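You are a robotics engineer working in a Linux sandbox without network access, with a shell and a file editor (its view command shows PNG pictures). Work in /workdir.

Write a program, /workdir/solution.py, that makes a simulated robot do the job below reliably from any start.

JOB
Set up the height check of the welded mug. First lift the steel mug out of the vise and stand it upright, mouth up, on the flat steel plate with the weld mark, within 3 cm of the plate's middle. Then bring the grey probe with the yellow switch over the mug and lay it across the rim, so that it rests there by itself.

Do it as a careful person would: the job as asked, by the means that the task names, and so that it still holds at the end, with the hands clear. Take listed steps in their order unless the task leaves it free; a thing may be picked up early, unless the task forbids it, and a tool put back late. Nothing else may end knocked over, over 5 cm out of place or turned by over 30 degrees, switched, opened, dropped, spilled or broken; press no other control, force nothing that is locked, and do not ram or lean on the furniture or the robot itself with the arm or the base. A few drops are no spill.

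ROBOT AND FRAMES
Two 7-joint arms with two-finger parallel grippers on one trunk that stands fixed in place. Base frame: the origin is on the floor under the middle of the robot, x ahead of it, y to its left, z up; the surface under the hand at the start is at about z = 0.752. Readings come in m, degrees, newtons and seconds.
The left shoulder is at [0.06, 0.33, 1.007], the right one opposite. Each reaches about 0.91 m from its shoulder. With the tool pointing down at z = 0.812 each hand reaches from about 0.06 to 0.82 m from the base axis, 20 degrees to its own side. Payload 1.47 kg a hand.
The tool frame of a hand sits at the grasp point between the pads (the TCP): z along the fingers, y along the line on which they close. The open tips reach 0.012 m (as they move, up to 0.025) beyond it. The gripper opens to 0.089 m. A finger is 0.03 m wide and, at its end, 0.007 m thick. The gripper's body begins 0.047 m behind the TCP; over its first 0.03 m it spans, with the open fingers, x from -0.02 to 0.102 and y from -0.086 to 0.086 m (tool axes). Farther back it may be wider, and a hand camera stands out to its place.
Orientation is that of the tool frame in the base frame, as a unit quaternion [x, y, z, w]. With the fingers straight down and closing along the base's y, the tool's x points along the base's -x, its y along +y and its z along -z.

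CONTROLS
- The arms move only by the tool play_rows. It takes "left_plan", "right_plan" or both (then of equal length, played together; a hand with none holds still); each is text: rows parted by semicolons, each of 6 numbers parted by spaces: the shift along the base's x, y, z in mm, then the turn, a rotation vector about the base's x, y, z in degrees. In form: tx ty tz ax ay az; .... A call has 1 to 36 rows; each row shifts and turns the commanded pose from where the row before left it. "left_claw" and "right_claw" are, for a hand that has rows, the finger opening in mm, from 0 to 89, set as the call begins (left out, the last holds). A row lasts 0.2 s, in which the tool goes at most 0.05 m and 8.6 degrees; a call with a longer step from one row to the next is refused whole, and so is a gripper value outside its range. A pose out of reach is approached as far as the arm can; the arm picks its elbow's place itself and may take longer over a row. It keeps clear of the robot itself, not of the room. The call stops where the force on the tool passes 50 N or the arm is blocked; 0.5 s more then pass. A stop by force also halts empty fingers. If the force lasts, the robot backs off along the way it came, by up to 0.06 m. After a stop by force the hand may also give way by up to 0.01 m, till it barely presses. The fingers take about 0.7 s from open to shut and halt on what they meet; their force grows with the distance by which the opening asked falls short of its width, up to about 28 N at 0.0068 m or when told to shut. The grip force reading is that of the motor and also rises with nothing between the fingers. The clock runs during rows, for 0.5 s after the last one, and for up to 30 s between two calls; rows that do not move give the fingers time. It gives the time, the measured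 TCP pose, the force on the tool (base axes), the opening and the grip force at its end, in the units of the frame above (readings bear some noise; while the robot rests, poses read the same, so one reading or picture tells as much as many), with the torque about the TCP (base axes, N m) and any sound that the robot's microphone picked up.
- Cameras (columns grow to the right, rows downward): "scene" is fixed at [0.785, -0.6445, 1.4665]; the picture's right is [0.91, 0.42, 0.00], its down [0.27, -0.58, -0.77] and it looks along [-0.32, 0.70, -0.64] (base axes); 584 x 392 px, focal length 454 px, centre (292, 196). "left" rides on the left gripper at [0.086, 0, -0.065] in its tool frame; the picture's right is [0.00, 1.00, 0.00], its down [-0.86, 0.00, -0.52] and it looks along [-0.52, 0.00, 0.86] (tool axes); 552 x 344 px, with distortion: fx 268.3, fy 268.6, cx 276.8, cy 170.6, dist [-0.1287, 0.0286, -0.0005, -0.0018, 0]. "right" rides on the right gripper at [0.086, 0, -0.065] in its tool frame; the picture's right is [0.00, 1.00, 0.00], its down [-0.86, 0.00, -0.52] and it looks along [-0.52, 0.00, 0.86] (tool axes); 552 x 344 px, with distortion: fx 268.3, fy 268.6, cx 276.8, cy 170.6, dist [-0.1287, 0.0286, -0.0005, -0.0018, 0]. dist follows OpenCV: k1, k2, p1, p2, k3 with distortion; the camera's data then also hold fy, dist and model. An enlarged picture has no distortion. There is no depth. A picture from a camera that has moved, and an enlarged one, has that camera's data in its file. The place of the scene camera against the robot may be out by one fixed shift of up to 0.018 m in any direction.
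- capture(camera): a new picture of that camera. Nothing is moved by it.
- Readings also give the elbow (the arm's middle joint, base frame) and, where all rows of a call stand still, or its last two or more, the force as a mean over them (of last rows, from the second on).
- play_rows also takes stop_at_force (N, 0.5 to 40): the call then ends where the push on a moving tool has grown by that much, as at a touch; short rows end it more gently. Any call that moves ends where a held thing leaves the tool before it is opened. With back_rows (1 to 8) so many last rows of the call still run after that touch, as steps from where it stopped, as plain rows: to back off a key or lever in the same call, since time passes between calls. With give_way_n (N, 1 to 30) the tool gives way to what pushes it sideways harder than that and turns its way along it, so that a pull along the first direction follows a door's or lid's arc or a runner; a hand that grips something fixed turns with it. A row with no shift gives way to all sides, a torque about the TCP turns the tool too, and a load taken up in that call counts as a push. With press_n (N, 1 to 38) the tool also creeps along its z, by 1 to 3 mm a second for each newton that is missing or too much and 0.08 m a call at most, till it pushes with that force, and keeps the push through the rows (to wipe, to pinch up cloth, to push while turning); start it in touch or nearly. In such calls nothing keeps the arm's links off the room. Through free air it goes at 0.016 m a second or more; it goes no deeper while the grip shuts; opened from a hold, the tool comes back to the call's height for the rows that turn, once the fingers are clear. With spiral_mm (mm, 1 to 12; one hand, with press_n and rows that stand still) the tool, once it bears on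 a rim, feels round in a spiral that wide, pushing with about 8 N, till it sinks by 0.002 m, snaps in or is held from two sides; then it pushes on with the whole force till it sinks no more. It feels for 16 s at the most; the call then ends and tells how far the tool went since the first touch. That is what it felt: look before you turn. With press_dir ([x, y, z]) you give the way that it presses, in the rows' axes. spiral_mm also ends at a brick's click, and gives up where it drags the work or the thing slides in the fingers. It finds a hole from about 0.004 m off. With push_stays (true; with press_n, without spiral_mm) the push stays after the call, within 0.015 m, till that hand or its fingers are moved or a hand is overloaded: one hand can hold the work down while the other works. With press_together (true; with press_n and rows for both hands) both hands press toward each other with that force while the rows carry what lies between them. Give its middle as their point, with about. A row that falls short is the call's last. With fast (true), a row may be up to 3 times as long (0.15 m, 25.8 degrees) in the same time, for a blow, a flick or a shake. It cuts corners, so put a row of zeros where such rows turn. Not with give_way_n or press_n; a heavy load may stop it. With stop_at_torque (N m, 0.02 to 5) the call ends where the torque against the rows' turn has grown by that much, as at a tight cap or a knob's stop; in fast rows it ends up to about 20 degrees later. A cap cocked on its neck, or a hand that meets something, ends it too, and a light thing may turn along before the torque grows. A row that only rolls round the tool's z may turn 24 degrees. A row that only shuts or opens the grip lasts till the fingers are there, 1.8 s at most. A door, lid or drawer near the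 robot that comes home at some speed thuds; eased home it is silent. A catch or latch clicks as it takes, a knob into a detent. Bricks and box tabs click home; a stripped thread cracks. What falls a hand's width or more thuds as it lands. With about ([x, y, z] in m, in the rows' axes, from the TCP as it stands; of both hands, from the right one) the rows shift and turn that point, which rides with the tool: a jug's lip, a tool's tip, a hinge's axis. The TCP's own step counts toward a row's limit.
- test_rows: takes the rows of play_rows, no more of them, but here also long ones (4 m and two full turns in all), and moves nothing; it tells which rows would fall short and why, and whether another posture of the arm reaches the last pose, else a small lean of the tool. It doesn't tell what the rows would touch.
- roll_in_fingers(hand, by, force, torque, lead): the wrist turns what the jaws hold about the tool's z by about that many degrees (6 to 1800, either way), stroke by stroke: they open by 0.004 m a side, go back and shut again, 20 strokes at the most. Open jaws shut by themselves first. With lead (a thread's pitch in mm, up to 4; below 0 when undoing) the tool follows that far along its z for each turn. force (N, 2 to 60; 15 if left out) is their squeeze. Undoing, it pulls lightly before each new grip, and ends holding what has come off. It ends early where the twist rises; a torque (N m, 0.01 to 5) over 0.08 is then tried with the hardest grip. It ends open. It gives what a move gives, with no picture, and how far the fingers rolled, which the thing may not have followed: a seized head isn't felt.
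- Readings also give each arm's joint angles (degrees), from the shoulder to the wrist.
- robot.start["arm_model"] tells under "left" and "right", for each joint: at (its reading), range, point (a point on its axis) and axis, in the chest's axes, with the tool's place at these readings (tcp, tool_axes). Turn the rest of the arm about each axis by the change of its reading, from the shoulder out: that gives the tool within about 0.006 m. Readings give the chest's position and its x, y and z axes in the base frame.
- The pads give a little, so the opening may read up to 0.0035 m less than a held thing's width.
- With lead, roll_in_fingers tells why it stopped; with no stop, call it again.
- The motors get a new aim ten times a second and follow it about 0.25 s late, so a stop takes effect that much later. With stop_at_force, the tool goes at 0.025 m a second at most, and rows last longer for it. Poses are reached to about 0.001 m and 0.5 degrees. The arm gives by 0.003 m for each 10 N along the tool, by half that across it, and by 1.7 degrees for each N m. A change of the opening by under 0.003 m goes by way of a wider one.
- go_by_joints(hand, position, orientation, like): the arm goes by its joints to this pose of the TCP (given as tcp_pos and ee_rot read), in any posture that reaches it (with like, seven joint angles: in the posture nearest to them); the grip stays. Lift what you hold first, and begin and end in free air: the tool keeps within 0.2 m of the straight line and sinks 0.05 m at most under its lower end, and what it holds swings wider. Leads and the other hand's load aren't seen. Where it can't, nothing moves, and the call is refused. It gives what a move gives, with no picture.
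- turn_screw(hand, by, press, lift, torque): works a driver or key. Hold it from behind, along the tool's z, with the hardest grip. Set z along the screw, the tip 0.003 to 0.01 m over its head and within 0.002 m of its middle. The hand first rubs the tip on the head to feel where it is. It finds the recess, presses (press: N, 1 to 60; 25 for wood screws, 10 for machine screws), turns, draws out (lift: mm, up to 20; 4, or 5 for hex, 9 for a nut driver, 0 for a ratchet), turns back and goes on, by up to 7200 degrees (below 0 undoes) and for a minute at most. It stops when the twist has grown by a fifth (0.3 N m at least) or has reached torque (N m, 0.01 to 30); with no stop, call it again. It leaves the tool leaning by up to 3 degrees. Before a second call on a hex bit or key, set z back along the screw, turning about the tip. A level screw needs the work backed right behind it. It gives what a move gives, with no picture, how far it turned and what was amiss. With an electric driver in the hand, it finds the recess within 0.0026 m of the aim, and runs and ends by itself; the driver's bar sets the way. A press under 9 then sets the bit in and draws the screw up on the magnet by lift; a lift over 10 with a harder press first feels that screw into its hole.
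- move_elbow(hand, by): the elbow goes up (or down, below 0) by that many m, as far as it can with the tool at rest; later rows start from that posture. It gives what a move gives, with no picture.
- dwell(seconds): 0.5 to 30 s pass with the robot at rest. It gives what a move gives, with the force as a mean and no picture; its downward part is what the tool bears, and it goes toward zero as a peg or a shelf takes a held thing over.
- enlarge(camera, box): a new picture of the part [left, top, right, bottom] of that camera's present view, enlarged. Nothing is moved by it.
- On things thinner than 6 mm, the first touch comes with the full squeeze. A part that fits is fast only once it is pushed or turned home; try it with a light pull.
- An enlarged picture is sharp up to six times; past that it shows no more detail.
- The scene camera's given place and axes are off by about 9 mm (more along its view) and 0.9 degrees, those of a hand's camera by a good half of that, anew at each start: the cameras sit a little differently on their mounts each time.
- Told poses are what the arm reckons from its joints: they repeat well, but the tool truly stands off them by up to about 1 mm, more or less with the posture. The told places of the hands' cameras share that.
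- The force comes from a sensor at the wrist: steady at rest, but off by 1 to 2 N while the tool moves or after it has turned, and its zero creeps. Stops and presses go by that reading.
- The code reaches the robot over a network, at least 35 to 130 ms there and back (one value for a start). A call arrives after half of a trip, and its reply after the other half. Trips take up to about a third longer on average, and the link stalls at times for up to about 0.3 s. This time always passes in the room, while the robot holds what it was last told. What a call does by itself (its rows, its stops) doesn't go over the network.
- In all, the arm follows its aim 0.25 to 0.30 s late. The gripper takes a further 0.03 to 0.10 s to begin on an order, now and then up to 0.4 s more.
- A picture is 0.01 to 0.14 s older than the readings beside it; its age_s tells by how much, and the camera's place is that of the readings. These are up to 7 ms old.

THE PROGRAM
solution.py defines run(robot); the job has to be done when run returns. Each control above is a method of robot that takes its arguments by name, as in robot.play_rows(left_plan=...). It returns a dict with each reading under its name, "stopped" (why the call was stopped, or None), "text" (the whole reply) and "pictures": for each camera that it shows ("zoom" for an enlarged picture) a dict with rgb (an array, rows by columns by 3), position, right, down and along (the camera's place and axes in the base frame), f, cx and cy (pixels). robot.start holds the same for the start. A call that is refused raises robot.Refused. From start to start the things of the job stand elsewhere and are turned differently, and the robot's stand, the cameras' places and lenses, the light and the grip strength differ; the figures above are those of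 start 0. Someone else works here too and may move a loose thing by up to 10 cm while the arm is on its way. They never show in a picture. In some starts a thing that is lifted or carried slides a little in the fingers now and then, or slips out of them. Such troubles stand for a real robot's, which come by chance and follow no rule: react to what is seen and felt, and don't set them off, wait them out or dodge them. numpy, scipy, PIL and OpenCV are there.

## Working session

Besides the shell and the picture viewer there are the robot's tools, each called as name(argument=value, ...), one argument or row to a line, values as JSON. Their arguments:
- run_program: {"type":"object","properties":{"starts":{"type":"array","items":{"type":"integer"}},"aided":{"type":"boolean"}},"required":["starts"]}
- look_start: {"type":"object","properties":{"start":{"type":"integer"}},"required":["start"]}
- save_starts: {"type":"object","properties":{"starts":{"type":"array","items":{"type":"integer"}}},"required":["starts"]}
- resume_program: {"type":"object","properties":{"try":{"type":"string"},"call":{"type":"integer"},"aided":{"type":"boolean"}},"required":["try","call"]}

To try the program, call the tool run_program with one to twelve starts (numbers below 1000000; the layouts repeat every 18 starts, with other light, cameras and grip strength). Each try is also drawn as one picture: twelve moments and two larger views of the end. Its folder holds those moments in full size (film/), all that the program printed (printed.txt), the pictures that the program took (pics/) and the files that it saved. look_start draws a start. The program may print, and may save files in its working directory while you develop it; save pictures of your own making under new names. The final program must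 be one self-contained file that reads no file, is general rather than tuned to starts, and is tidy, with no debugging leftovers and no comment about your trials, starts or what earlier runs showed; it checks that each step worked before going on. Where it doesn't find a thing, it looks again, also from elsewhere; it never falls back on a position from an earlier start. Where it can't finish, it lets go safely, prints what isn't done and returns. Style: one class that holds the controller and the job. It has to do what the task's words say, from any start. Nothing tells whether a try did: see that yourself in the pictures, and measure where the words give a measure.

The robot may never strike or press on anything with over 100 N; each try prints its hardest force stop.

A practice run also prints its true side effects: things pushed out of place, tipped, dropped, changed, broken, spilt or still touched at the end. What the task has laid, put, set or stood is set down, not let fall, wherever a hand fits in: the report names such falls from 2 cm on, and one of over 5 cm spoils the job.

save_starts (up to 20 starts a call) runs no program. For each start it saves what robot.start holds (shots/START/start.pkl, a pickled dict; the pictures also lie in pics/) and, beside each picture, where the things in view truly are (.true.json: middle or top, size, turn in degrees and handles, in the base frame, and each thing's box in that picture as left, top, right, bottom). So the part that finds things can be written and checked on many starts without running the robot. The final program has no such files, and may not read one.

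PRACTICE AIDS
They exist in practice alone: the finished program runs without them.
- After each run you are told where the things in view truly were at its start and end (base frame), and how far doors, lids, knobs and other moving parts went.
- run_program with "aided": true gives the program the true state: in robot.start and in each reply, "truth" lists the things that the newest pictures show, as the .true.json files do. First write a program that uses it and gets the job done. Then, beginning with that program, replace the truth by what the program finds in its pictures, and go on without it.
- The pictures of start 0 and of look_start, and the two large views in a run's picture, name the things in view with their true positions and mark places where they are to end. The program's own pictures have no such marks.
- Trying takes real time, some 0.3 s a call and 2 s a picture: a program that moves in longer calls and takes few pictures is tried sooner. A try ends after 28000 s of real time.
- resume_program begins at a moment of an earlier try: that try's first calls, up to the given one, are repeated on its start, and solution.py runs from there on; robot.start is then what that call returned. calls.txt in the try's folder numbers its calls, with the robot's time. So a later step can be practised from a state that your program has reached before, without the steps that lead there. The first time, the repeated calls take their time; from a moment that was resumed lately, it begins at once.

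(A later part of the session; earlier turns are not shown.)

```bash
cd /workdir && sed -n 880,1293p solution.py
```

```text
    def watch(self, hand, points):
        """Post a hand on its own side, clear of work at these points, with its camera on them."""
        points, side = np.array(points), HANDS[hand]
        eye = np.array([0.30, side * np.clip((side * points[:, 1]).max() + 0.36, 0.36, 0.66), TABLE + 0.44])
        sight = unit(points.mean(axis=0) - eye)
        for swing in (0, 15, -15, 30, -30):
            along = turn(Z, swing)[:3, :3] @ sight
            pose = frame(eye, along, np.cross(Z, along)) @ turn(X, -12) @ np.linalg.inv(self.lens_on_tool[hand])
            distance, angle = apart(self.tool(hand), pose)
            if distance < 0.05 and angle < 12:
                return
            for joints in self.postures(hand, pose):
                return self.travel(hand, pose, joints)
        self.rise(hand)

    # ------------------------------------------------------------------ planning

    def obstacles(self, name, pose):
        """The places and solids that the hand keeps off while it holds this thing, by its first solid, at this pose."""
        things = {**self.known, name: pose, "vise": self.vise}
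        return [(where, SOLIDS[other][other == name:]) for other, where in things.items() if where is not None]

    def strain(self, hand, name, pose, grip):
        """How awkward it is, for want of reach or room, to hold a thing thus; infinite where it can't be."""
        chain, tool, parts = self.chain[hand], pose @ grip.pose, hand_solids(grip.opening)
        wrist = place(np.linalg.inv(chain.tool), chain.points[5])
        shoulder = place(np.linalg.inv(tool), chain.points[1])
        stretch = np.hypot(shoulder[2] - wrist[2], np.linalg.norm(shoulder[:2]) - np.linalg.norm(wrist[:2]))
        if not 0.2 < stretch < 0.63 or -HANDS[hand] * tool[1, 3] > 0.8 * tool[0, 3]:
            return np.inf
        points = place(tool, parts)
        room = points[..., 2].min(axis=1) - TABLE
        for where, solids in self.obstacles(name, pose):
            local, back = place(np.linalg.inv(where), points), np.linalg.inv(tool) @ where
            for solid in solids:
                room = np.min([room, spacing(local, solid), spacing(place(back, solid), parts)], axis=0)
        if room.min() < 0.002:
            return np.inf
        low = points[points[..., 2] < CLUTTER_TOP + 0.01]
        unseen = (self.bare.query(low[:, :2])[0] > 0.05).sum()
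        return ((max(0, stretch - 0.50, 0.35 - stretch) / 0.06) ** 2 + 0.05 * unseen
                + (np.maximum(0, 1 - room[2:] / 0.025) ** 2).sum() * 2 + np.maximum(0, 1 - room[:2] / 0.004).sum())

    def route(self, name, pose, grip, goal):
        """Tool poses that lift a thing, carry it just above all else, and end over its goal."""
        other = next(other for other in CARRIED if other != name)
        top = place(self.known[other], np.concatenate(SOLIDS[other]))[:, 2].max()
        floor = max(CLUTTER_TOP, lowest(name, goal) + 0.025, top + 0.025)
        load = np.concatenate(SOLIDS[name] + list(place(grip, hand_solids(0.07))))
        poses = [blend(pose, goal, share * (2 - share), share) for share in np.linspace(0, 1, 9)]
        return [shift((floor - place(pose, load)[:, 2].min()) * Z) @ pose @ grip for pose in poses]

    def by_merit(self, options):
        """The possible options (cost first), cheapest first; after setbacks, others get a turn."""
        options = [(cost + 0.3 * len(self.setbacks) * self.random.random(), *option) for cost, *option in options]
        return sorted((option for option in options if np.isfinite(option[0])), key=lambda option: option[0])

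    def endings(self, hand, name, grip, goals):
        """The easiest goals for a thing that is held thus, each after its cost."""
        return self.by_merit((self.strain(hand, name, goal, grip) + (apart(self.known[name], goal)[1] / 150) ** 2, goal)
                             for goal in goals)[:12]

    def plan(self, name, goals):
        """The hand, grip and posture that take a thing to one of the goals most easily, or None."""
        pose, best, bound, ends = self.known[name], None, np.inf, goals()
        options = self.by_merit((grip.cost + self.strain(hand, name, pose, grip), hand, grip)
                                for hand, grip in itertools.product(HANDS, self.grips(name)))
        for cost, hand, grip in options[:100]:
            if cost >= bound:
                break
            tool = pose @ grip.pose
            ready = tool @ shift(-APPROACH * Z)
            postures = [joints for joints in self.postures(hand, ready)
                        if self.follow(hand, [ready, tool], joints) is not None]
            endings = self.endings(hand, name, grip, ends) if postures else []
            for (more, goal), joints in itertools.product(endings, postures):
                if cost + more >= bound:
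                    break
                path = [ready, tool, *self.route(name, pose, grip.pose, goal), goal @ grip.pose]
                if self.follow(hand, path, joints) is not None:
                    best = SimpleNamespace(hand=hand, name=name, goals=goals, goal=goal, tool=tool, ready=ready,
                                           joints=joints)
                    bound = cost + more - 0.2
        return best

    def grips(self, name):
        """The ways to grip a thing as it lies: the tool's pose in the thing's frame, and more."""
        back = np.linalg.inv(self.known[name])
        return [SimpleNamespace(pose=back @ tool @ turn(Z, flip), width=width, opening=min(1.4 * width, FULLY_OPEN),
                                cost=cost + flip / 360)
                for tool, width, cost in (self.probe_grips() if name == "probe" else self.mug_grips())
                for flip in (0, 180)]

    def probe_grips(self):
        """Tool poses across the probe from above, each with the width and the cost. For reach, the hand may lean."""
        pose = self.known["probe"]
        width, height, overlap = (*PROBE[[2, 1]], 0.018) if self.on_its_side() else (*PROBE[1:], 0.026)
        up = max((sign * axis for sign in (1, -1) for axis in pose[:3, 1:3].T), key=lambda axis: axis[2])
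        level = frame(place(pose, PROBE_BALANCE * X), up, pose[:3, 0])
        for tilt, higher in ((0, 0), (0, 0.007), (12, 0.007), (-12, 0.007), (20, 0.010), (-20, 0.010)):
            for lean, off in lattice(range(-56, 57, 8), (0, 0.025, -0.025, 0.045, -0.045)):
                tcp = frame([off, 0, height / 2 - overlap + higher + finger_reach(width, abs(lean))], -Z, X)
                cost = (lean / 22) ** 2 + (off / 0.013) ** 2 + higher / 0.003 + (tilt / 5) ** 2
                yield level @ turn(X, tilt) @ tcp @ turn(Y, lean), width, cost

    def mug_grips(self):
        """Tool poses across either end of the mug, each with the width and the cost."""
        pose, width = self.known["mug"], 2 * MUG_RADIUS
        if abs(pose[2, 2]) > 0.7:
            levels, leans = [pose @ turn(Z, spin) for spin in range(0, 360, 30)], (0, 20, 35)
        else:
            levels, leans = [frame(pose[:3, 3], pose[:3, 2], Z)], (33,) if self.in_vise() else (33, 45, 60, 75, 90)
        overlap = min(self.overhang() - 0.003, 0.04) if self.in_vise() else 0.025
        for level, end, lean in itertools.product(levels, (0, 180), leans):
            tcp = frame((MUG_HEIGHT / 2 - overlap + finger_reach(width, lean)) * Z, -Z, X)
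            yield level @ turn(X, end) @ tcp @ turn(Y, -lean), width, (lean / 70) ** 2

    def grip_near(self, plan):
        """The possible grip that is most like the planned one, or None if the thing now lies otherwise."""
        hand, name, pose = plan.hand, plan.name, self.known[plan.name]
        options = [(np.divide(apart(plan.tool, pose @ grip.pose), [0.02, 25]).sum(), grip) for grip in self.grips(name)]
        for unlike, grip in sorted(options, key=lambda option: option[0]):
            if (unlike < 1.5 and np.isfinite(self.strain(hand, name, pose, grip))
                    and self.endings(hand, name, grip, plan.goals())):
                return grip
        return None

    # ------------------------------------------------------------------ how things stand

    def overhang(self):
        return VISE_OVERHANG + place(np.linalg.inv(self.vise), self.known["mug"][:3, 3])[2]

    def in_vise(self):
        if self.vise is None:
            return False
        mug = np.linalg.inv(self.vise) @ self.known["mug"]
        return np.linalg.norm(mug[:2, 3]) < 0.015 and abs(mug[2, 3]) < 0.06 and mug[2, 2] > 0.95

    def note_vise(self):
        """As long as nothing has moved the mug, it shows where the vise is."""
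        mug = self.known["mug"]
        if not self.mug_touched and abs(mug[2, 3] - VISE_AXIS) < 0.015 and abs(mug[2, 2]) < 0.2:
            self.vise = frame(np.r_[mug[:2, 3], VISE_AXIS], mug[:3, 2] * [1, 1, 0], Z)
            self.known["mug"] = frame(self.vise[:3, 3], self.vise[:3, 2], mug[:3, 0])

    def on_its_side(self):
        return abs(self.known["probe"][2, 1]) > 0.7

    def mug_stands(self):
        mug = self.known["mug"]
        return ("mug" in self.set_down and mug[2, 2] > 0.99 and beside(mug, self.known["plate"]) < PLATE_TOLERANCE
                and abs(lowest("mug", mug) - PLATE_TOP) < 0.015)

    def probe_rests(self):
        probe = self.known["probe"] @ shift(PROBE_BALANCE * X)
        return ("probe" in self.set_down and abs(probe[2, 0]) < 0.1 and abs(lowest("probe", probe) - RIM) < 0.012
                and beside(probe, self.known["mug"]) < RIM_TOLERANCE)

    def undone(self):
        """What is still to be done, in words."""
        steps = ["stand the mug on the plate", "lay the probe across its rim"]
        if not (self.known.keys() >= {"plate", "mug"} and self.mug_stands()):
            return steps
        return [] if "probe" in self.known and self.probe_rests() else steps[1:]

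    def probe_in_the_way(self):
        """Whether the probe lies on the mug, or where the mug is to stand."""
        probe, mug = self.known["probe"], self.known["mug"]
        line = place(probe, np.linspace(-0.5, 0.5, 9)[:, None] * PROBE[0] * X)
        on_mug = probe[2, 3] > mug[2, 3] and np.linalg.norm(line[:, :2] - mug[:2, 3], axis=1).min() < MUG_RADIUS
        return on_mug or np.linalg.norm(line[:, :2] - self.known["plate"][:2, 3], axis=1).min() < 0.065

    # ------------------------------------------------------------------ goals

    def on_plate(self):
        middle = resting("mug", shift(self.known["plate"][:3, 3]), PLATE_TOP)
        return [pose @ shift(-MUG_MIDDLE * X) for pose in headings(middle, 15)]

    def probe_laid(self, spot, height):
        """Level poses of the probe, with the same side up as now, whose balance point is over the spot."""
        roll = 90 * np.round(np.arctan2(*self.known["probe"][2, 1:3]) / np.pi * 2)
        return [resting("probe", pose @ turn(X, roll) @ shift(-PROBE_BALANCE * X), height)
                for pose in headings(shift(np.r_[spot, 0]), 15)]

    def on_rim(self):
        self.expect(self.mug_stands(), "the mug is no longer in the middle of the plate")
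        return self.probe_laid(self.known["mug"][:2, 3], RIM)

    def free_spots(self, name):
        """A few spots of bare table near the plate, with room for this thing and a hand."""
        spots = self.places(self.known["plate"], 0.4)
        around = np.array([radius * out[:2] for out, _ in ring(12) for radius in (0.04, 0.09)])
        room = 0.05 - self.bare.query(spots[:, None] + around)[0].max(axis=1)
        for other in self.known.keys() - {name}:
            room = np.minimum(room, np.linalg.norm(spots - self.known[other][:2, 3], axis=1) - 0.18)
        spots = spots[room > 0]
        return spots[np.argsort(np.abs(np.linalg.norm(spots, axis=1) - 0.55) + 0.2 * np.abs(spots[:, 1]))[:4]]

    def probe_aside(self):
        return [pose for spot in self.free_spots("probe") for pose in self.probe_laid(spot, TABLE)]

    def probe_tipped(self):
        """On a free spot, rolled from its side so far that it sinks onto its underside when let go."""
        roll = np.copysign(TIPPED_ROLL, self.known["probe"][2, 1])
        return [pose for spot in self.free_spots("probe")
                for pose in headings(resting("probe", shift(np.r_[spot, 0]) @ turn(X, roll)), 15)]

    def mug_aside(self):
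        """Lying on a free spot with its mouth toward the robot, from where it can be stood up."""
        return [pose @ turn(Z, spin) for spot in self.free_spots("mug") for spin in range(-110, 111, 55)
                for pose in headings(frame(np.r_[spot, TABLE + MUG_RADIUS], np.r_[-spot, 0], Z), 30, -90, 91)]

    # ------------------------------------------------------------------ handling

    def holds(self):
        return -0.007 < self.gap(self.load.hand) - self.load.grip.width < 0.008

    def line_up(self, plan):
        """Look at the thing and set the open hand before it. The grip, or None if the plan no longer fits."""
        hand, name = plan.hand, plan.name
        self.locate(name, self.look_at(self.known[name][:3, 3]))
        self.note_vise()
        grip = self.grip_near(plan)
        if grip:
            self.fingers(hand, grip.opening)
            self.expect(self.move(hand, self.known[name] @ grip.pose @ shift(-0.06 * Z)),
                        f"the hand didn't get before the {name}")
        return grip

    def pick(self, plan):
        """After a last look, go in along the fingers and shut them on the thing."""
        hand, name, grip = plan.hand, plan.name, self.line_up(plan)
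        self.expect(grip, f"the {name} has moved away from the hand")
        tool = self.known[name] @ grip.pose
        self.set_down.discard(name)
        self.mug_touched |= name == "mug"
        if not self.move(hand, tool, stop_at_force=5):
            self.expect(apart(self.tool(hand), tool)[0] < 0.008, f"the fingers met something on the way to the {name}")
            self.move(hand, self.command[hand] @ shift(-0.004 * Z))
        self.fingers(hand, 0)
        grip.pose = np.linalg.inv(self.known[name]) @ self.tool(hand)
        self.load = SimpleNamespace(hand=hand, name=name, grip=grip, home=self.known[name])
        self.expect(self.holds(), f"the fingers missed the {name}")

    def bear(self, *poses, **options):
        """Move the hand with its load. False where it was stopped or fell short."""
        load = self.load
        arrived = self.move(load.hand, *poses, **options)
        self.known[load.name] = self.tool(load.hand) @ np.linalg.inv(load.grip.pose)
        self.expect(self.holds(), f"the {load.name} slipped out of the fingers")
        return arrived

    def draw_out(self, plan):
        """Draw the mug a little along the jaws, so that the fingers can take a deeper hold of it."""
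        self.pick(plan)
        self.bear(shift((0.042 - self.overhang()) * self.vise[:3, 2]) @ self.command[plan.hand], pace=0.005)
        self.fingers(plan.hand, FULLY_OPEN)
        self.load = None

    def regard_load(self, views):
        """Measure how the load sits in the fingers, where it can slide and swivel."""
        load, tool = self.load, self.tool(self.load.hand)
        slides, swivels = np.arange(-5, 6) * 0.008, np.radians(range(-64, 65, 8))
        poses = tool @ nudge(lattice(slides, [0], slides, [0], swivels, [0])) @ np.linalg.inv(load.grip.pose)
        fits = [self.polish(load.name, pose, views, [0.008, 0.001, 0.008, 2, 8, 1], axes=tool)
                for pose in (self.known[load.name], poses[self.score(load.name, poses, views, 0.006)[:, 0].argmax()])]
        fit = fits[int(fits[1].points > 1.25 * fits[0].points + 2)]
        if fit.quality > 0.1:
            load.grip.pose = np.linalg.inv(fit.pose) @ tool
            self.known[load.name] = fit.pose

    def carry(self, goals):
        """Take the load to above the easiest of the goals, and return that goal."""
        hand, name, grip = self.load.hand, self.load.name, self.load.grip
        for _, goal in self.endings(hand, name, grip, goals):
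            route = self.route(name, self.known[name], grip.pose, goal)
            path = [self.command[hand], *route, goal @ grip.pose]
            if self.follow(hand, path, self.joints(hand)) is not None and self.bear(*route):
                return goal
        raise RuntimeError(f"no way was found to carry the {name} to its place")

    def feel_down(self, bottom):
        """Sink toward this tool pose. True where the load touches; an early touch counts once it comes again."""
        for _ in range(6):
            before = self.command[self.load.hand][2, 3]
            if self.bear(bottom, stop_at_force=3):
                return False
            height = self.command[self.load.hand][2, 3]
            if before - height < 0.003 or height - bottom[2, 3] < 0.022:
                break
        return True

    def lower(self, goal):
        """Lower the load to its goal. True where it touched something."""
        hand, tool = self.load.hand, goal @ self.load.grip.pose
        self.bear(shift((self.command[hand][2, 3] - tool[2, 3]) * Z) @ tool, pace=0.015)
        return self.feel_down(shift(-0.012 * Z) @ tool)

    def review(self, goal, goals, base):
        """Look at the load and at what it is to rest on. The goal that is now the most like this one."""
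        views = self.look_at((goal[:3, 3] + self.known[self.load.name][:3, 3]) / 2)
        self.regard_load(views)
        if base:
            self.locate(base, views)
        return min(goals(), key=lambda pose: apart(pose, goal) @ np.array([1, 0.001]), default=goal)

    def put(self, goals, base):
        """Bring the load to a goal, until it is both felt and seen to sit there."""
        name = self.load.name
        for _ in range(5):
            goal = self.review(self.carry(goals()), goals, base)
            if beside(goal, self.known[name]) < 0.04:
                touched = self.lower(goal)
                goal = self.review(goal, goals, base)
                distance, tilt = apart(goal, self.known[name])[0], np.linalg.norm((goal - self.known[name])[2, :3])
                if touched and distance < 0.010 and tilt < np.radians(8):
                    return
        raise RuntimeError(f"the {name} doesn't come to sit in its place")

    def release(self):
        load, self.load = self.load, None
        self.fingers(load.hand, load.grip.opening)
        self.move(load.hand, self.command[load.hand] @ shift(-APPROACH * Z), pace=0.02)

    def reach_for(self, name, goals):
        """Bring one hand before a thing, with the other watching. The plan, or None if there is none."""
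        for _ in range(4):
            plan = self.plan(name, goals)
            if plan is None:
                return None
            self.watch(next(hand for hand in HANDS if hand != plan.hand), [plan.tool[:3, 3], plan.goal[:3, 3]])
            self.travel(plan.hand, plan.ready, plan.joints)
            if self.line_up(plan):
                return plan
        raise RuntimeError(f"the {name} doesn't stay in one place")

    def transfer(self, name, goals, base=None):
        """Move a thing to one of its goals, which may be on another thing. False where no way is found."""
        plan = self.reach_for(name, goals)
        if plan is None:
            return False
        if name == "mug" and self.in_vise() and self.overhang() < 0.035:
            self.draw_out(plan)
        self.pick(plan)
        self.bear(self.route(name, self.known[name], self.load.grip.pose, plan.goal)[0], pace=0.012)
        self.regard_load(self.look_at(self.known[name][:3, 3]))
        self.put(goals, base)
        self.release()
        self.set_down.add(name)
        views = self.look_at(self.known[name][:3, 3])
        for thing in dict.fromkeys([name, base, "plate"] if base else [name]):
            self.locate(thing, views)
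        self.fallen.discard(name)
        return True

    def let_go(self):
        """After a setback: set a load down where it came from, or else where it is, and clear the hands."""
        if self.load and self.holds():
            try:
                self.lower(self.carry([self.load.home]))
            except self.troubles:
                if self.holds():
                    self.feel_down(shift(-0.2 * Z) @ self.command[self.load.hand])
        if self.load:
            self.fallen.add(self.load.name)
            self.release()
        for hand in HANDS:
            if self.tool(hand)[2, 3] < CLUTTER_TOP + 0.03:
                self.move(hand, self.command[hand] @ shift(-0.05 * Z), pace=0.02)

    # ------------------------------------------------------------------ the job

    def advance(self):
        """Do the step that the state of things calls for."""
        if self.mug_stands():
            moved = ((self.on_its_side() and len(self.setbacks) < 4 and self.transfer("probe", self.probe_tipped))
                     or self.transfer("probe", self.on_rim, "mug") or self.transfer("probe", self.probe_aside))
        elif self.probe_in_the_way():
            moved = self.transfer("probe", self.probe_aside)
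        else:
            moved = self.transfer("mug", self.on_plate, "plate") or self.transfer("mug", self.mug_aside)
        self.expect(moved, "no way was found to take the next step")

    def run(self):
        self.true_cameras(list(self.first_views.values()))
        unsure = True
        for _ in range(ROUNDS):
            try:
                if unsure:
                    self.let_go()
                    self.survey()
                    self.note_vise()
                    unsure = False
                if not self.undone():
                    break
                self.advance()
            except self.troubles as trouble:
                print(f"Setback: {trouble}.")
                self.setbacks.append(str(trouble))
                unsure = True
                if self.setbacks.count(str(trouble)) == PATIENCE:
                    break
        with contextlib.suppress(*self.troubles):
            self.let_go()
            for hand in HANDS:
                self.rise(hand)
        if unsure or self.undone():
            print(f"Not done: {'; '.join(self.undone()) or 'the last check'}.")
        else:
            print("The mug stands on the plate and the probe lies across its rim.")


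def run(robot):
    HeightCheck(robot).run()
```

run_program(
  starts=[126,127,128,129,130,131,132,133,134],
)

```text
start 126: the program ran to its end; ended at 132 s after 96 calls; force stops 0; side effects: none; picture: runs/029_start126/film.png
truly, at the start (base frame, m): steel mug middle [0.786, -0.089, 0.856], turned 90.0 degrees; weld test plate middle [0.474, -0.21, 0.758], turned 41.0 degrees; laser height probe middle [0.746, 0.07, 0.767], turned 0.0 degrees
truly, at the end (base frame, m): steel mug middle [0.489, -0.212, 0.819], turned 0.0 degrees; weld test plate middle [0.474, -0.21, 0.758], turned 41.0 degrees; laser height probe middle [0.471, -0.214, 0.889], turned -45.0 degrees; probe switch middle [0.431, -0.175, 0.911], turned to 0.0 degrees (shut 0.0, open 60.0); clear spatter guard middle [0.722, -0.319, 0.787], turned -96.0 degrees; vise jaw middle [0.795, -0.155, 0.822], slid to -0.0 (shut -0.07, open 0.036); machine vise middle [0.795, -0.149, 0.798], turned -90.0 degrees; vise screw middle [0.795, -0.333, 0.821], turned to -0.0 degrees (shut 0.0, open 360.0)
truly, parts that move: vise jaw slides from -70 (shut) to 36 (open) mm: 0 at the start, 0 to 0 on the way, -0 at the end; probe switch turns from 0 (shut) to 60 (open) degrees: 0 at the start, 0 to 0 on the way, 0 at the end; vise screw turns from 0 (shut) to 360 (open) degrees: 0 at the start, 0 to 0 on the way, -0 at the end; pendant stop button slides from 0 (shut) to 6 (open) mm: 0 at the start, 0 to 0 on the way, 0 at the end; pendant enabling button slides from 0 (shut) to 3 (open) mm: -0 at the start, -0 to -0 on the way, -0 at the end; RUN key slides from 0 (shut) to 2 (open) mm: -0 at the start, -0 to -0 on the way, -0 at the end; pendant mode switch turns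 from 0 (shut) to 60 (open) degrees: 0 at the start, 0 to 0 on the way, 0 at the end; SPEED key slides from 0 (shut) to 2 (open) mm: -0 at the start, -0 to -0 on the way, -0 at the end
The mug stands on the plate and the probe lies across its rim.

start 127: the program ran to its end; ended at 241 s after 194 calls; force stops 0; side effects: none; picture: runs/029_start127/film.png
truly, at the start (base frame, m): steel mug middle [0.786, -0.089, 0.856], turned 90.0 degrees; weld test plate middle [0.514, -0.061, 0.758], turned -65.0 degrees; laser height probe middle [0.746, 0.07, 0.767], turned 0.0 degrees
truly, at the end (base frame, m): steel mug middle [0.524, -0.07, 0.819], turned -45.0 degrees; weld test plate middle [0.514, -0.061, 0.758], turned -65.0 degrees; laser height probe middle [0.509, -0.059, 0.889], turned -135.0 degrees; probe switch middle [0.548, -0.02, 0.911], turned to 0.0 degrees (shut 0.0, open 60.0); vise jaw middle [0.795, -0.155, 0.822], slid to 0.0 (shut -0.07, open 0.036); machine vise middle [0.795, -0.149, 0.798], turned -90.0 degrees; clear spatter guard middle [0.722, -0.319, 0.787], turned -96.0 degrees; vise screw middle [0.795, -0.333, 0.821], turned to 0.0 degrees (shut 0.0, open 360.0)
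truly, parts that move: vise jaw slides from -70 (shut) to 36 (open) mm: 0 at the start, 0 to 0 on the way, 0 at the end; probe switch turns from 0 (shut) to 60 (open) degrees: 0 at the start, 0 to 0.1 on the way, 0 at the end; vise screw turns from 0 (shut) to 360 (open) degrees: 0 at the start, 0 to 0 on the way, 0 at the end; pendant stop button slides from 0 (shut) to 6 (open) mm: 0 at the start, 0 to 0 on the way, 0 at the end; pendant enabling button slides from 0 (shut) to 3 (open) mm: -0 at the start, -0 to -0 on the way, -0 at the end; RUN key slides from 0 (shut) to 2 (open) mm: -0 at the start, -0 to -0 on the way, -0 at the end; pendant mode switch turns from 0 (shut) to 60 (open) degrees: 0 at the start, 0 to 0 on the way, 0 at the end; SPEED key slides from 0 (shut) to 2 (open) mm: -0 at the start, -0 to -0 on the way, -0 at the end
Setback: the probe slipped out of the fingers.
Setback: the probe slipped out of the fingers.
The mug stands on the plate and the probe lies across its rim.

start 128: the program ran to its end; ended at 123 s after 91 calls; force stops 0; side effects: none; picture: runs/029_start128/film.png
truly, at the start (base frame, m): steel mug middle [0.786, -0.089, 0.856], turned 90.0 degrees; weld test plate middle [0.516, 0.005, 0.758], turned 57.0 degrees; laser height probe middle [0.746, 0.07, 0.767], turned 0.0 degrees
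truly, at the end (base frame, m): steel mug middle [0.509, -0.008, 0.819], turned -121.0 degrees; weld test plate middle [0.516, 0.005, 0.758], turned 57.0 degrees; laser height probe middle [0.52, 0.009, 0.889], turned 0.0 degrees; probe switch middle [0.464, 0.009, 0.911], turned to 0.0 degrees (shut 0.0, open 60.0); vise jaw middle [0.795, -0.155, 0.822], slid to 0.0 (shut -0.07, open 0.036); machine vise middle [0.795, -0.149, 0.798], turned -90.0 degrees; pendant enabling button middle [0.755, 0.245, 0.796], slid to -0.0 (shut 0.0, open 0.003); pendant stop button middle [0.81, 0.221, 0.836], slid to 0.0 (shut 0.0, open 0.006)
truly, parts that move: vise jaw slides from -70 (shut) to 36 (open) mm: 0 at the start, 0 to 0 on the way, 0 at the end; probe switch turns from 0 (shut) to 60 (open) degrees: 0 at the start, 0 to 0 on the way, 0 at the end; vise screw turns from 0 (shut) to 360 (open) degrees: 0 at the start, 0 to 0 on the way, 0 at the end; pendant stop button slides from 0 (shut) to 6 (open) mm: 0 at the start, 0 to 0 on the way, 0 at the end; pendant enabling button slides from 0 (shut) to 3 (open) mm: -0 at the start, -0 to -0 on the way, -0 at the end; RUN key slides from 0 (shut) to 2 (open) mm: -0 at the start, -0 to -0 on the way, -0 at the end; pendant mode switch turns from 0 (shut) to 60 (open) degrees: 0 at the start, 0 to 0 on the way, 0 at the end; SPEED key slides from 0 (shut) to 2 (open) mm: -0 at the start, -0 to -0 on the way, -0 at the end
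The mug stands on the plate and the probe lies across its rim.

start 129: the program ran to its end; ended at 133 s after 91 calls; force stops 0; side effects: none; picture: runs/029_start129/film.png
truly, at the start (base frame, m): steel mug middle [0.786, -0.139, 0.856], turned 90.0 degrees; weld test plate middle [0.537, -0.081, 0.758], turned 131.0 degrees; laser height probe middle [0.745, 0.02, 0.767], turned 0.0 degrees; probe switch middle [0.69, 0.02, 0.789], turned to 0.0 degrees (shut 0.0, open 60.0)
truly, at the end (base frame, m): steel mug middle [0.546, -0.09, 0.819], turned -44.0 degrees; weld test plate middle [0.537, -0.081, 0.758], turned 131.0 degrees; laser height probe middle [0.532, -0.079, 0.889], turned -1.0 degrees; probe switch middle [0.476, -0.078, 0.911], turned to 0.0 degrees (shut 0.0, open 60.0); vise jaw middle [0.795, -0.205, 0.822], slid to 0.0 (shut -0.07, open 0.036); machine vise middle [0.795, -0.199, 0.798], turned -90.0 degrees; pendant enabling button middle [0.755, 0.195, 0.796], slid to -0.0 (shut 0.0, open 0.003); clear spatter guard middle [0.722, -0.369, 0.787], turned -96.0 degrees; pendant stop button middle [0.81, 0.171, 0.836], slid to 0.0 (shut 0.0, open 0.006)
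truly, parts that move: probe switch turns from 0 (shut) to 60 (open) degrees: 0 at the start, 0 to 0 on the way, 0 at the end; vise jaw slides from -70 (shut) to 36 (open) mm: 0 at the start, 0 to 0 on the way, 0 at the end; vise screw turns from 0 (shut) to 360 (open) degrees: 0 at the start, 0 to 0 on the way, 0 at the end; pendant stop button slides from 0 (shut) to 6 (open) mm: 0 at the start, 0 to 0 on the way, 0 at the end; pendant enabling button slides from 0 (shut) to 3 (open) mm: -0 at the start, -0 to -0 on the way, -0 at the end; RUN key slides from 0 (shut) to 2 (open) mm: -0 at the start, -0 to -0 on the way, -0 at the end; pendant mode switch turns from 0 (shut) to 60 (open) degrees: 0 at the start, 0 to 0 on the way, 0 at the end; SPEED key slides from 0 (shut) to 2 (open) mm: -0 at the start, -0 to -0 on the way, -0 at the end
The mug stands on the plate and the probe lies across its rim.

start 130: the program ran to its end; ended at 125 s after 95 calls; force stops 0; side effects: none; picture: runs/029_start130/film.png
truly, at the start (base frame, m): steel mug middle [0.786, -0.089, 0.856], turned 90.0 degrees; weld test plate middle [0.482, 0.003, 0.758], turned 13.0 degrees; laser height probe middle [0.746, 0.07, 0.767], turned 0.0 degrees
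truly, at the end (base frame, m): steel mug middle [0.494, -0.004, 0.819], turned -30.0 degrees; weld test plate middle [0.482, 0.003, 0.758], turned 13.0 degrees; laser height probe middle [0.477, 0.006, 0.889], turned 1.0 degrees; probe switch middle [0.422, 0.005, 0.911], turned to 0.0 degrees (shut 0.0, open 60.0); vise jaw middle [0.795, -0.155, 0.822], slid to 0.0 (shut -0.07, open 0.036)
truly, parts that move: vise jaw slides from -70 (shut) to 36 (open) mm: 0 at the start, 0 to 0 on the way, 0 at the end; probe switch turns from 0 (shut) to 60 (open) degrees: 0 at the start, 0 to 0 on the way, 0 at the end; vise screw turns from 0 (shut) to 360 (open) degrees: 0 at the start, 0 to 0 on the way, 0 at the end; pendant stop button slides from 0 (shut) to 6 (open) mm: 0 at the start, 0 to 0 on the way, 0 at the end; pendant enabling button slides from 0 (shut) to 3 (open) mm: -0 at the start, -0 to -0 on the way, -0 at the end; RUN key slides from 0 (shut) to 2 (open) mm: -0 at the start, -0 to -0 on the way, -0 at the end; pendant mode switch turns from 0 (shut) to 60 (open) degrees: 0 at the start, 0 to 0 on the way, 0 at the end; SPEED key slides from 0 (shut) to 2 (open) mm: -0 at the start, -0 to -0 on the way, -0 at the end
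The mug stands on the plate and the probe lies across its rim.

start 131: the program ran to its end; ended at 144 s after 132 calls; force stops 0; side effects: none; picture: runs/029_start131/film.png
truly, at the start (base frame, m): steel mug middle [0.654, 0.528, 0.856], turned 135.0 degrees; weld test plate middle [0.479, 0.247, 0.758], turned -45.0 degrees; laser height probe middle [0.513, 0.612, 0.767], turned 45.0 degrees; probe switch middle [0.474, 0.573, 0.789], turned to 0.0 degrees (shut 0.0, open 60.0); pendant stop button middle [0.452, 0.765, 0.836], slid to 0.0 (shut 0.0, open 0.006); pendant enabling button middle [0.396, 0.742, 0.796], slid to -0.0 (shut 0.0, open 0.003); vise jaw middle [0.707, 0.488, 0.822], slid to 0.0 (shut -0.07, open 0.036); RUN key middle [0.321, 0.794, 0.812], slid to -0.0 (shut 0.0, open 0.002); machine vise middle [0.703, 0.492, 0.798], turned -45.0 degrees; HOLD key middle [0.293, 0.797, 0.812], slid to -0.0 (shut 0.0, open 0.002); SPEED key middle [0.325, 0.822, 0.812], slid to -0.0 (shut 0.0, open 0.002); teach pendant middle [0.295, 0.845, 0.785], turned -97.0 degrees
truly, at the end (base frame, m): steel mug middle [0.48, 0.257, 0.819], turned 90.0 degrees; weld test plate middle [0.479, 0.247, 0.758], turned -45.0 degrees; laser height probe middle [0.48, 0.239, 0.889], turned 60.0 degrees; probe switch middle [0.452, 0.191, 0.911], turned to 0.0 degrees (shut 0.0, open 60.0); clear spatter guard middle [0.771, 0.32, 0.787], turned -51.0 degrees; vise jaw middle [0.707, 0.488, 0.822], slid to 0.0 (shut -0.07, open 0.036); machine vise middle [0.703, 0.492, 0.798], turned -45.0 degrees; vise screw middle [0.833, 0.362, 0.821], turned to 0.0 degrees (shut 0.0, open 360.0)
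truly, parts that move: probe switch turns from 0 (shut) to 60 (open) degrees: 0 at the start, 0 to 0 on the way, 0 at the end; pendant stop button slides from 0 (shut) to 6 (open) mm: 0 at the start, 0 to 0 on the way, 0 at the end; pendant enabling button slides from 0 (shut) to 3 (open) mm: -0 at the start, -0 to -0 on the way, -0 at the end; vise jaw slides from -70 (shut) to 36 (open) mm: 0 at the start, 0 to 0 on the way, 0 at the end; RUN key slides from 0 (shut) to 2 (open) mm: -0 at the start, -0 to -0 on the way, -0 at the end; HOLD key slides from 0 (shut) to 2 (open) mm: -0 at the start, -0 to -0 on the way, -0 at the end; SPEED key slides from 0 (shut) to 2 (open) mm: -0 at the start, -0 to -0 on the way, -0 at the end; vise screw turns from 0 (shut) to 360 (open) degrees: 0 at the start, 0 to 0 on the way, 0 at the end
Setback: the probe slipped out of the fingers.
The mug stands on the plate and the probe lies across its rim.

start 132: the program ran to its end; ended at 135 s after 105 calls; force stops 0; side effects: none; picture: runs/029_start132/film.png
truly, at the start (base frame, m): steel mug middle [0.786, -0.139, 0.856], turned 90.0 degrees; weld test plate middle [0.47, -0.276, 0.758], turned -103.0 degrees; laser height probe middle [0.746, 0.02, 0.767], turned 0.0 degrees
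truly, at the end (base frame, m): steel mug middle [0.485, -0.273, 0.819], turned 15.0 degrees; weld test plate middle [0.47, -0.276, 0.758], turned -103.0 degrees; laser height probe middle [0.467, -0.281, 0.889], turned -74.0 degrees; probe switch middle [0.451, -0.228, 0.911], turned to 0.0 degrees (shut 0.0, open 60.0); clear spatter guard middle [0.722, -0.369, 0.787], turned -96.0 degrees; vise jaw middle [0.795, -0.205, 0.822], slid to 0.0 (shut -0.07, open 0.036); vise screw middle [0.795, -0.383, 0.821], turned to 0.0 degrees (shut 0.0, open 360.0); machine vise middle [0.795, -0.199, 0.798], turned -90.0 degrees
truly, parts that move: vise jaw slides from -70 (shut) to 36 (open) mm: 0 at the start, 0 to 0 on the way, 0 at the end; probe switch turns from 0 (shut) to 60 (open) degrees: 0 at the start, 0 to 0 on the way, 0 at the end; vise screw turns from 0 (shut) to 360 (open) degrees: 0 at the start, 0 to 0 on the way, 0 at the end; pendant stop button slides from 0 (shut) to 6 (open) mm: 0 at the start, 0 to 0 on the way, 0 at the end; pendant enabling button slides from 0 (shut) to 3 (open) mm: -0 at the start, -0 to -0 on the way, -0 at the end; RUN key slides from 0 (shut) to 2 (open) mm: -0 at the start, -0 to -0 on the way, -0 at the end; pendant mode switch turns from 0 (shut) to 60 (open) degrees: 0 at the start, 0 to 0 on the way, 0 at the end; SPEED key slides from 0 (shut) to 2 (open) mm: -0 at the start, -0 to -0 on the way, -0 at the end
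The mug stands on the plate and the probe lies across its rim.

start 133: the program ran to its end; ended at 130 s after 93 calls; force stops 0; side effects: none; picture: runs/029_start133/film.png
truly, at the start (base frame, m): steel mug middle [0.686, 0.011, 0.856], turned 90.0 degrees; weld test plate middle [0.45, -0.216, 0.758], turned 155.0 degrees; laser height probe middle [0.645, 0.17, 0.767], turned 0.0 degrees; probe switch middle [0.59, 0.17, 0.789], turned to 0.0 degrees (shut 0.0, open 60.0); pendant enabling button middle [0.655, 0.345, 0.796], slid to -0.0 (shut 0.0, open 0.003); pendant stop button middle [0.71, 0.321, 0.836], slid to 0.0 (shut 0.0, open 0.006); RUN key middle [0.638, 0.434, 0.812], slid to -0.0 (shut 0.0, open 0.002); clear spatter guard middle [0.622, -0.219, 0.787], turned -96.0 degrees; HOLD key middle [0.621, 0.456, 0.812], slid to -0.0 (shut 0.0, open 0.002); vise jaw middle [0.695, -0.055, 0.822], slid to 0.0 (shut -0.07, open 0.036); GAS key middle [0.603, 0.479, 0.812], slid to -0.0 (shut 0.0, open 0.002); SPEED key middle [0.661, 0.452, 0.812], slid to -0.0 (shut 0.0, open 0.002); CLEAR key middle [0.586, 0.501, 0.812], slid to -0.0 (shut 0.0, open 0.002); machine vise middle [0.695, -0.049, 0.798], turned -90.0 degrees; REC key middle [0.644, 0.474, 0.812], slid to -0.0 (shut 0.0, open 0.002)
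truly, at the end (base frame, m): steel mug middle [0.464, -0.215, 0.819], turned 2.0 degrees; weld test plate middle [0.45, -0.216, 0.758], turned 155.0 degrees; laser height probe middle [0.447, -0.216, 0.889], turned -44.0 degrees; probe switch middle [0.407, -0.177, 0.911], turned to 0.0 degrees (shut 0.0, open 60.0); clear spatter guard middle [0.622, -0.219, 0.787], turned -96.0 degrees; vise screw middle [0.695, -0.233, 0.821], turned to 0.0 degrees (shut 0.0, open 360.0); vise jaw middle [0.695, -0.055, 0.822], slid to 0.0 (shut -0.07, open 0.036); machine vise middle [0.695, -0.049, 0.798], turned -90.0 degrees
truly, parts that move: probe switch turns from 0 (shut) to 60 (open) degrees: 0 at the start, 0 to 0 on the way, 0 at the end; pendant enabling button slides from 0 (shut) to 3 (open) mm: -0 at the start, -0 to -0 on the way, -0 at the end; pendant stop button slides from 0 (shut) to 6 (open) mm: 0 at the start, 0 to 0 on the way, 0 at the end; RUN key slides from 0 (shut) to 2 (open) mm: -0 at the start, -0 to -0 on the way, -0 at the end; HOLD key slides from 0 (shut) to 2 (open) mm: -0 at the start, -0 to -0 on the way, -0 at the end; vise jaw slides from -70 (shut) to 36 (open) mm: 0 at the start, 0 to 0 on the way, 0 at the end; GAS key slides from 0 (shut) to 2 (open) mm: -0 at the start, -0 to -0 on the way, -0 at the end; SPEED key slides from 0 (shut) to 2 (open) mm: -0 at the start, -0 to -0 on the way, -0 at the end
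The mug stands on the plate and the probe lies across its rim.

start 134: the program ran to its end; ended at 123 s after 92 calls; force stops 0; side effects: none; picture: runs/029_start134/film.png
truly, at the start (base frame, m): steel mug middle [0.736, -0.139, 0.856], turned 90.0 degrees; weld test plate middle [0.481, -0.149, 0.758], turned 161.0 degrees; laser height probe middle [0.695, 0.02, 0.767], turned 0.0 degrees; probe switch middle [0.64, 0.02, 0.789], turned to 0.0 degrees (shut 0.0, open 60.0); pendant enabling button middle [0.705, 0.195, 0.796], slid to -0.0 (shut 0.0, open 0.003)
truly, at the end (base frame, m): steel mug middle [0.494, -0.149, 0.819], turned -15.0 degrees; weld test plate middle [0.481, -0.149, 0.758], turned 161.0 degrees; laser height probe middle [0.476, -0.144, 0.889], turned 0.0 degrees; probe switch middle [0.421, -0.144, 0.911], turned to 0.0 degrees (shut 0.0, open 60.0); vise jaw middle [0.745, -0.205, 0.822], slid to 0.0 (shut -0.07, open 0.036); machine vise middle [0.745, -0.199, 0.798], turned -90.0 degrees; clear spatter guard middle [0.672, -0.369, 0.787], turned -96.0 degrees; vise screw middle [0.745, -0.383, 0.821], turned to 0.0 degrees (shut 0.0, open 360.0)
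truly, parts that move: probe switch turns from 0 (shut) to 60 (open) degrees: 0 at the start, 0 to 0 on the way, 0 at the end; pendant enabling button slides from 0 (shut) to 3 (open) mm: -0 at the start, -0 to -0 on the way, -0 at the end; vise jaw slides from -70 (shut) to 36 (open) mm: 0 at the start, 0 to 0 on the way, 0 at the end; vise screw turns from 0 (shut) to 360 (open) degrees: 0 at the start, 0 to 0 on the way, 0 at the end; pendant stop button slides from 0 (shut) to 6 (open) mm: 0 at the start, 0 to 0 on the way, 0 at the end; RUN key slides from 0 (shut) to 2 (open) mm: -0 at the start, -0 to -0 on the way, -0 at the end; pendant mode switch turns from 0 (shut) to 60 (open) degrees: 0 at the start, 0 to 0 on the way, 0 at the end; SPEED key slides from 0 (shut) to 2 (open) mm: -0 at the start, -0 to -0 on the way, -0 at the end
The mug stands on the plate and the probe lies across its rim.
```

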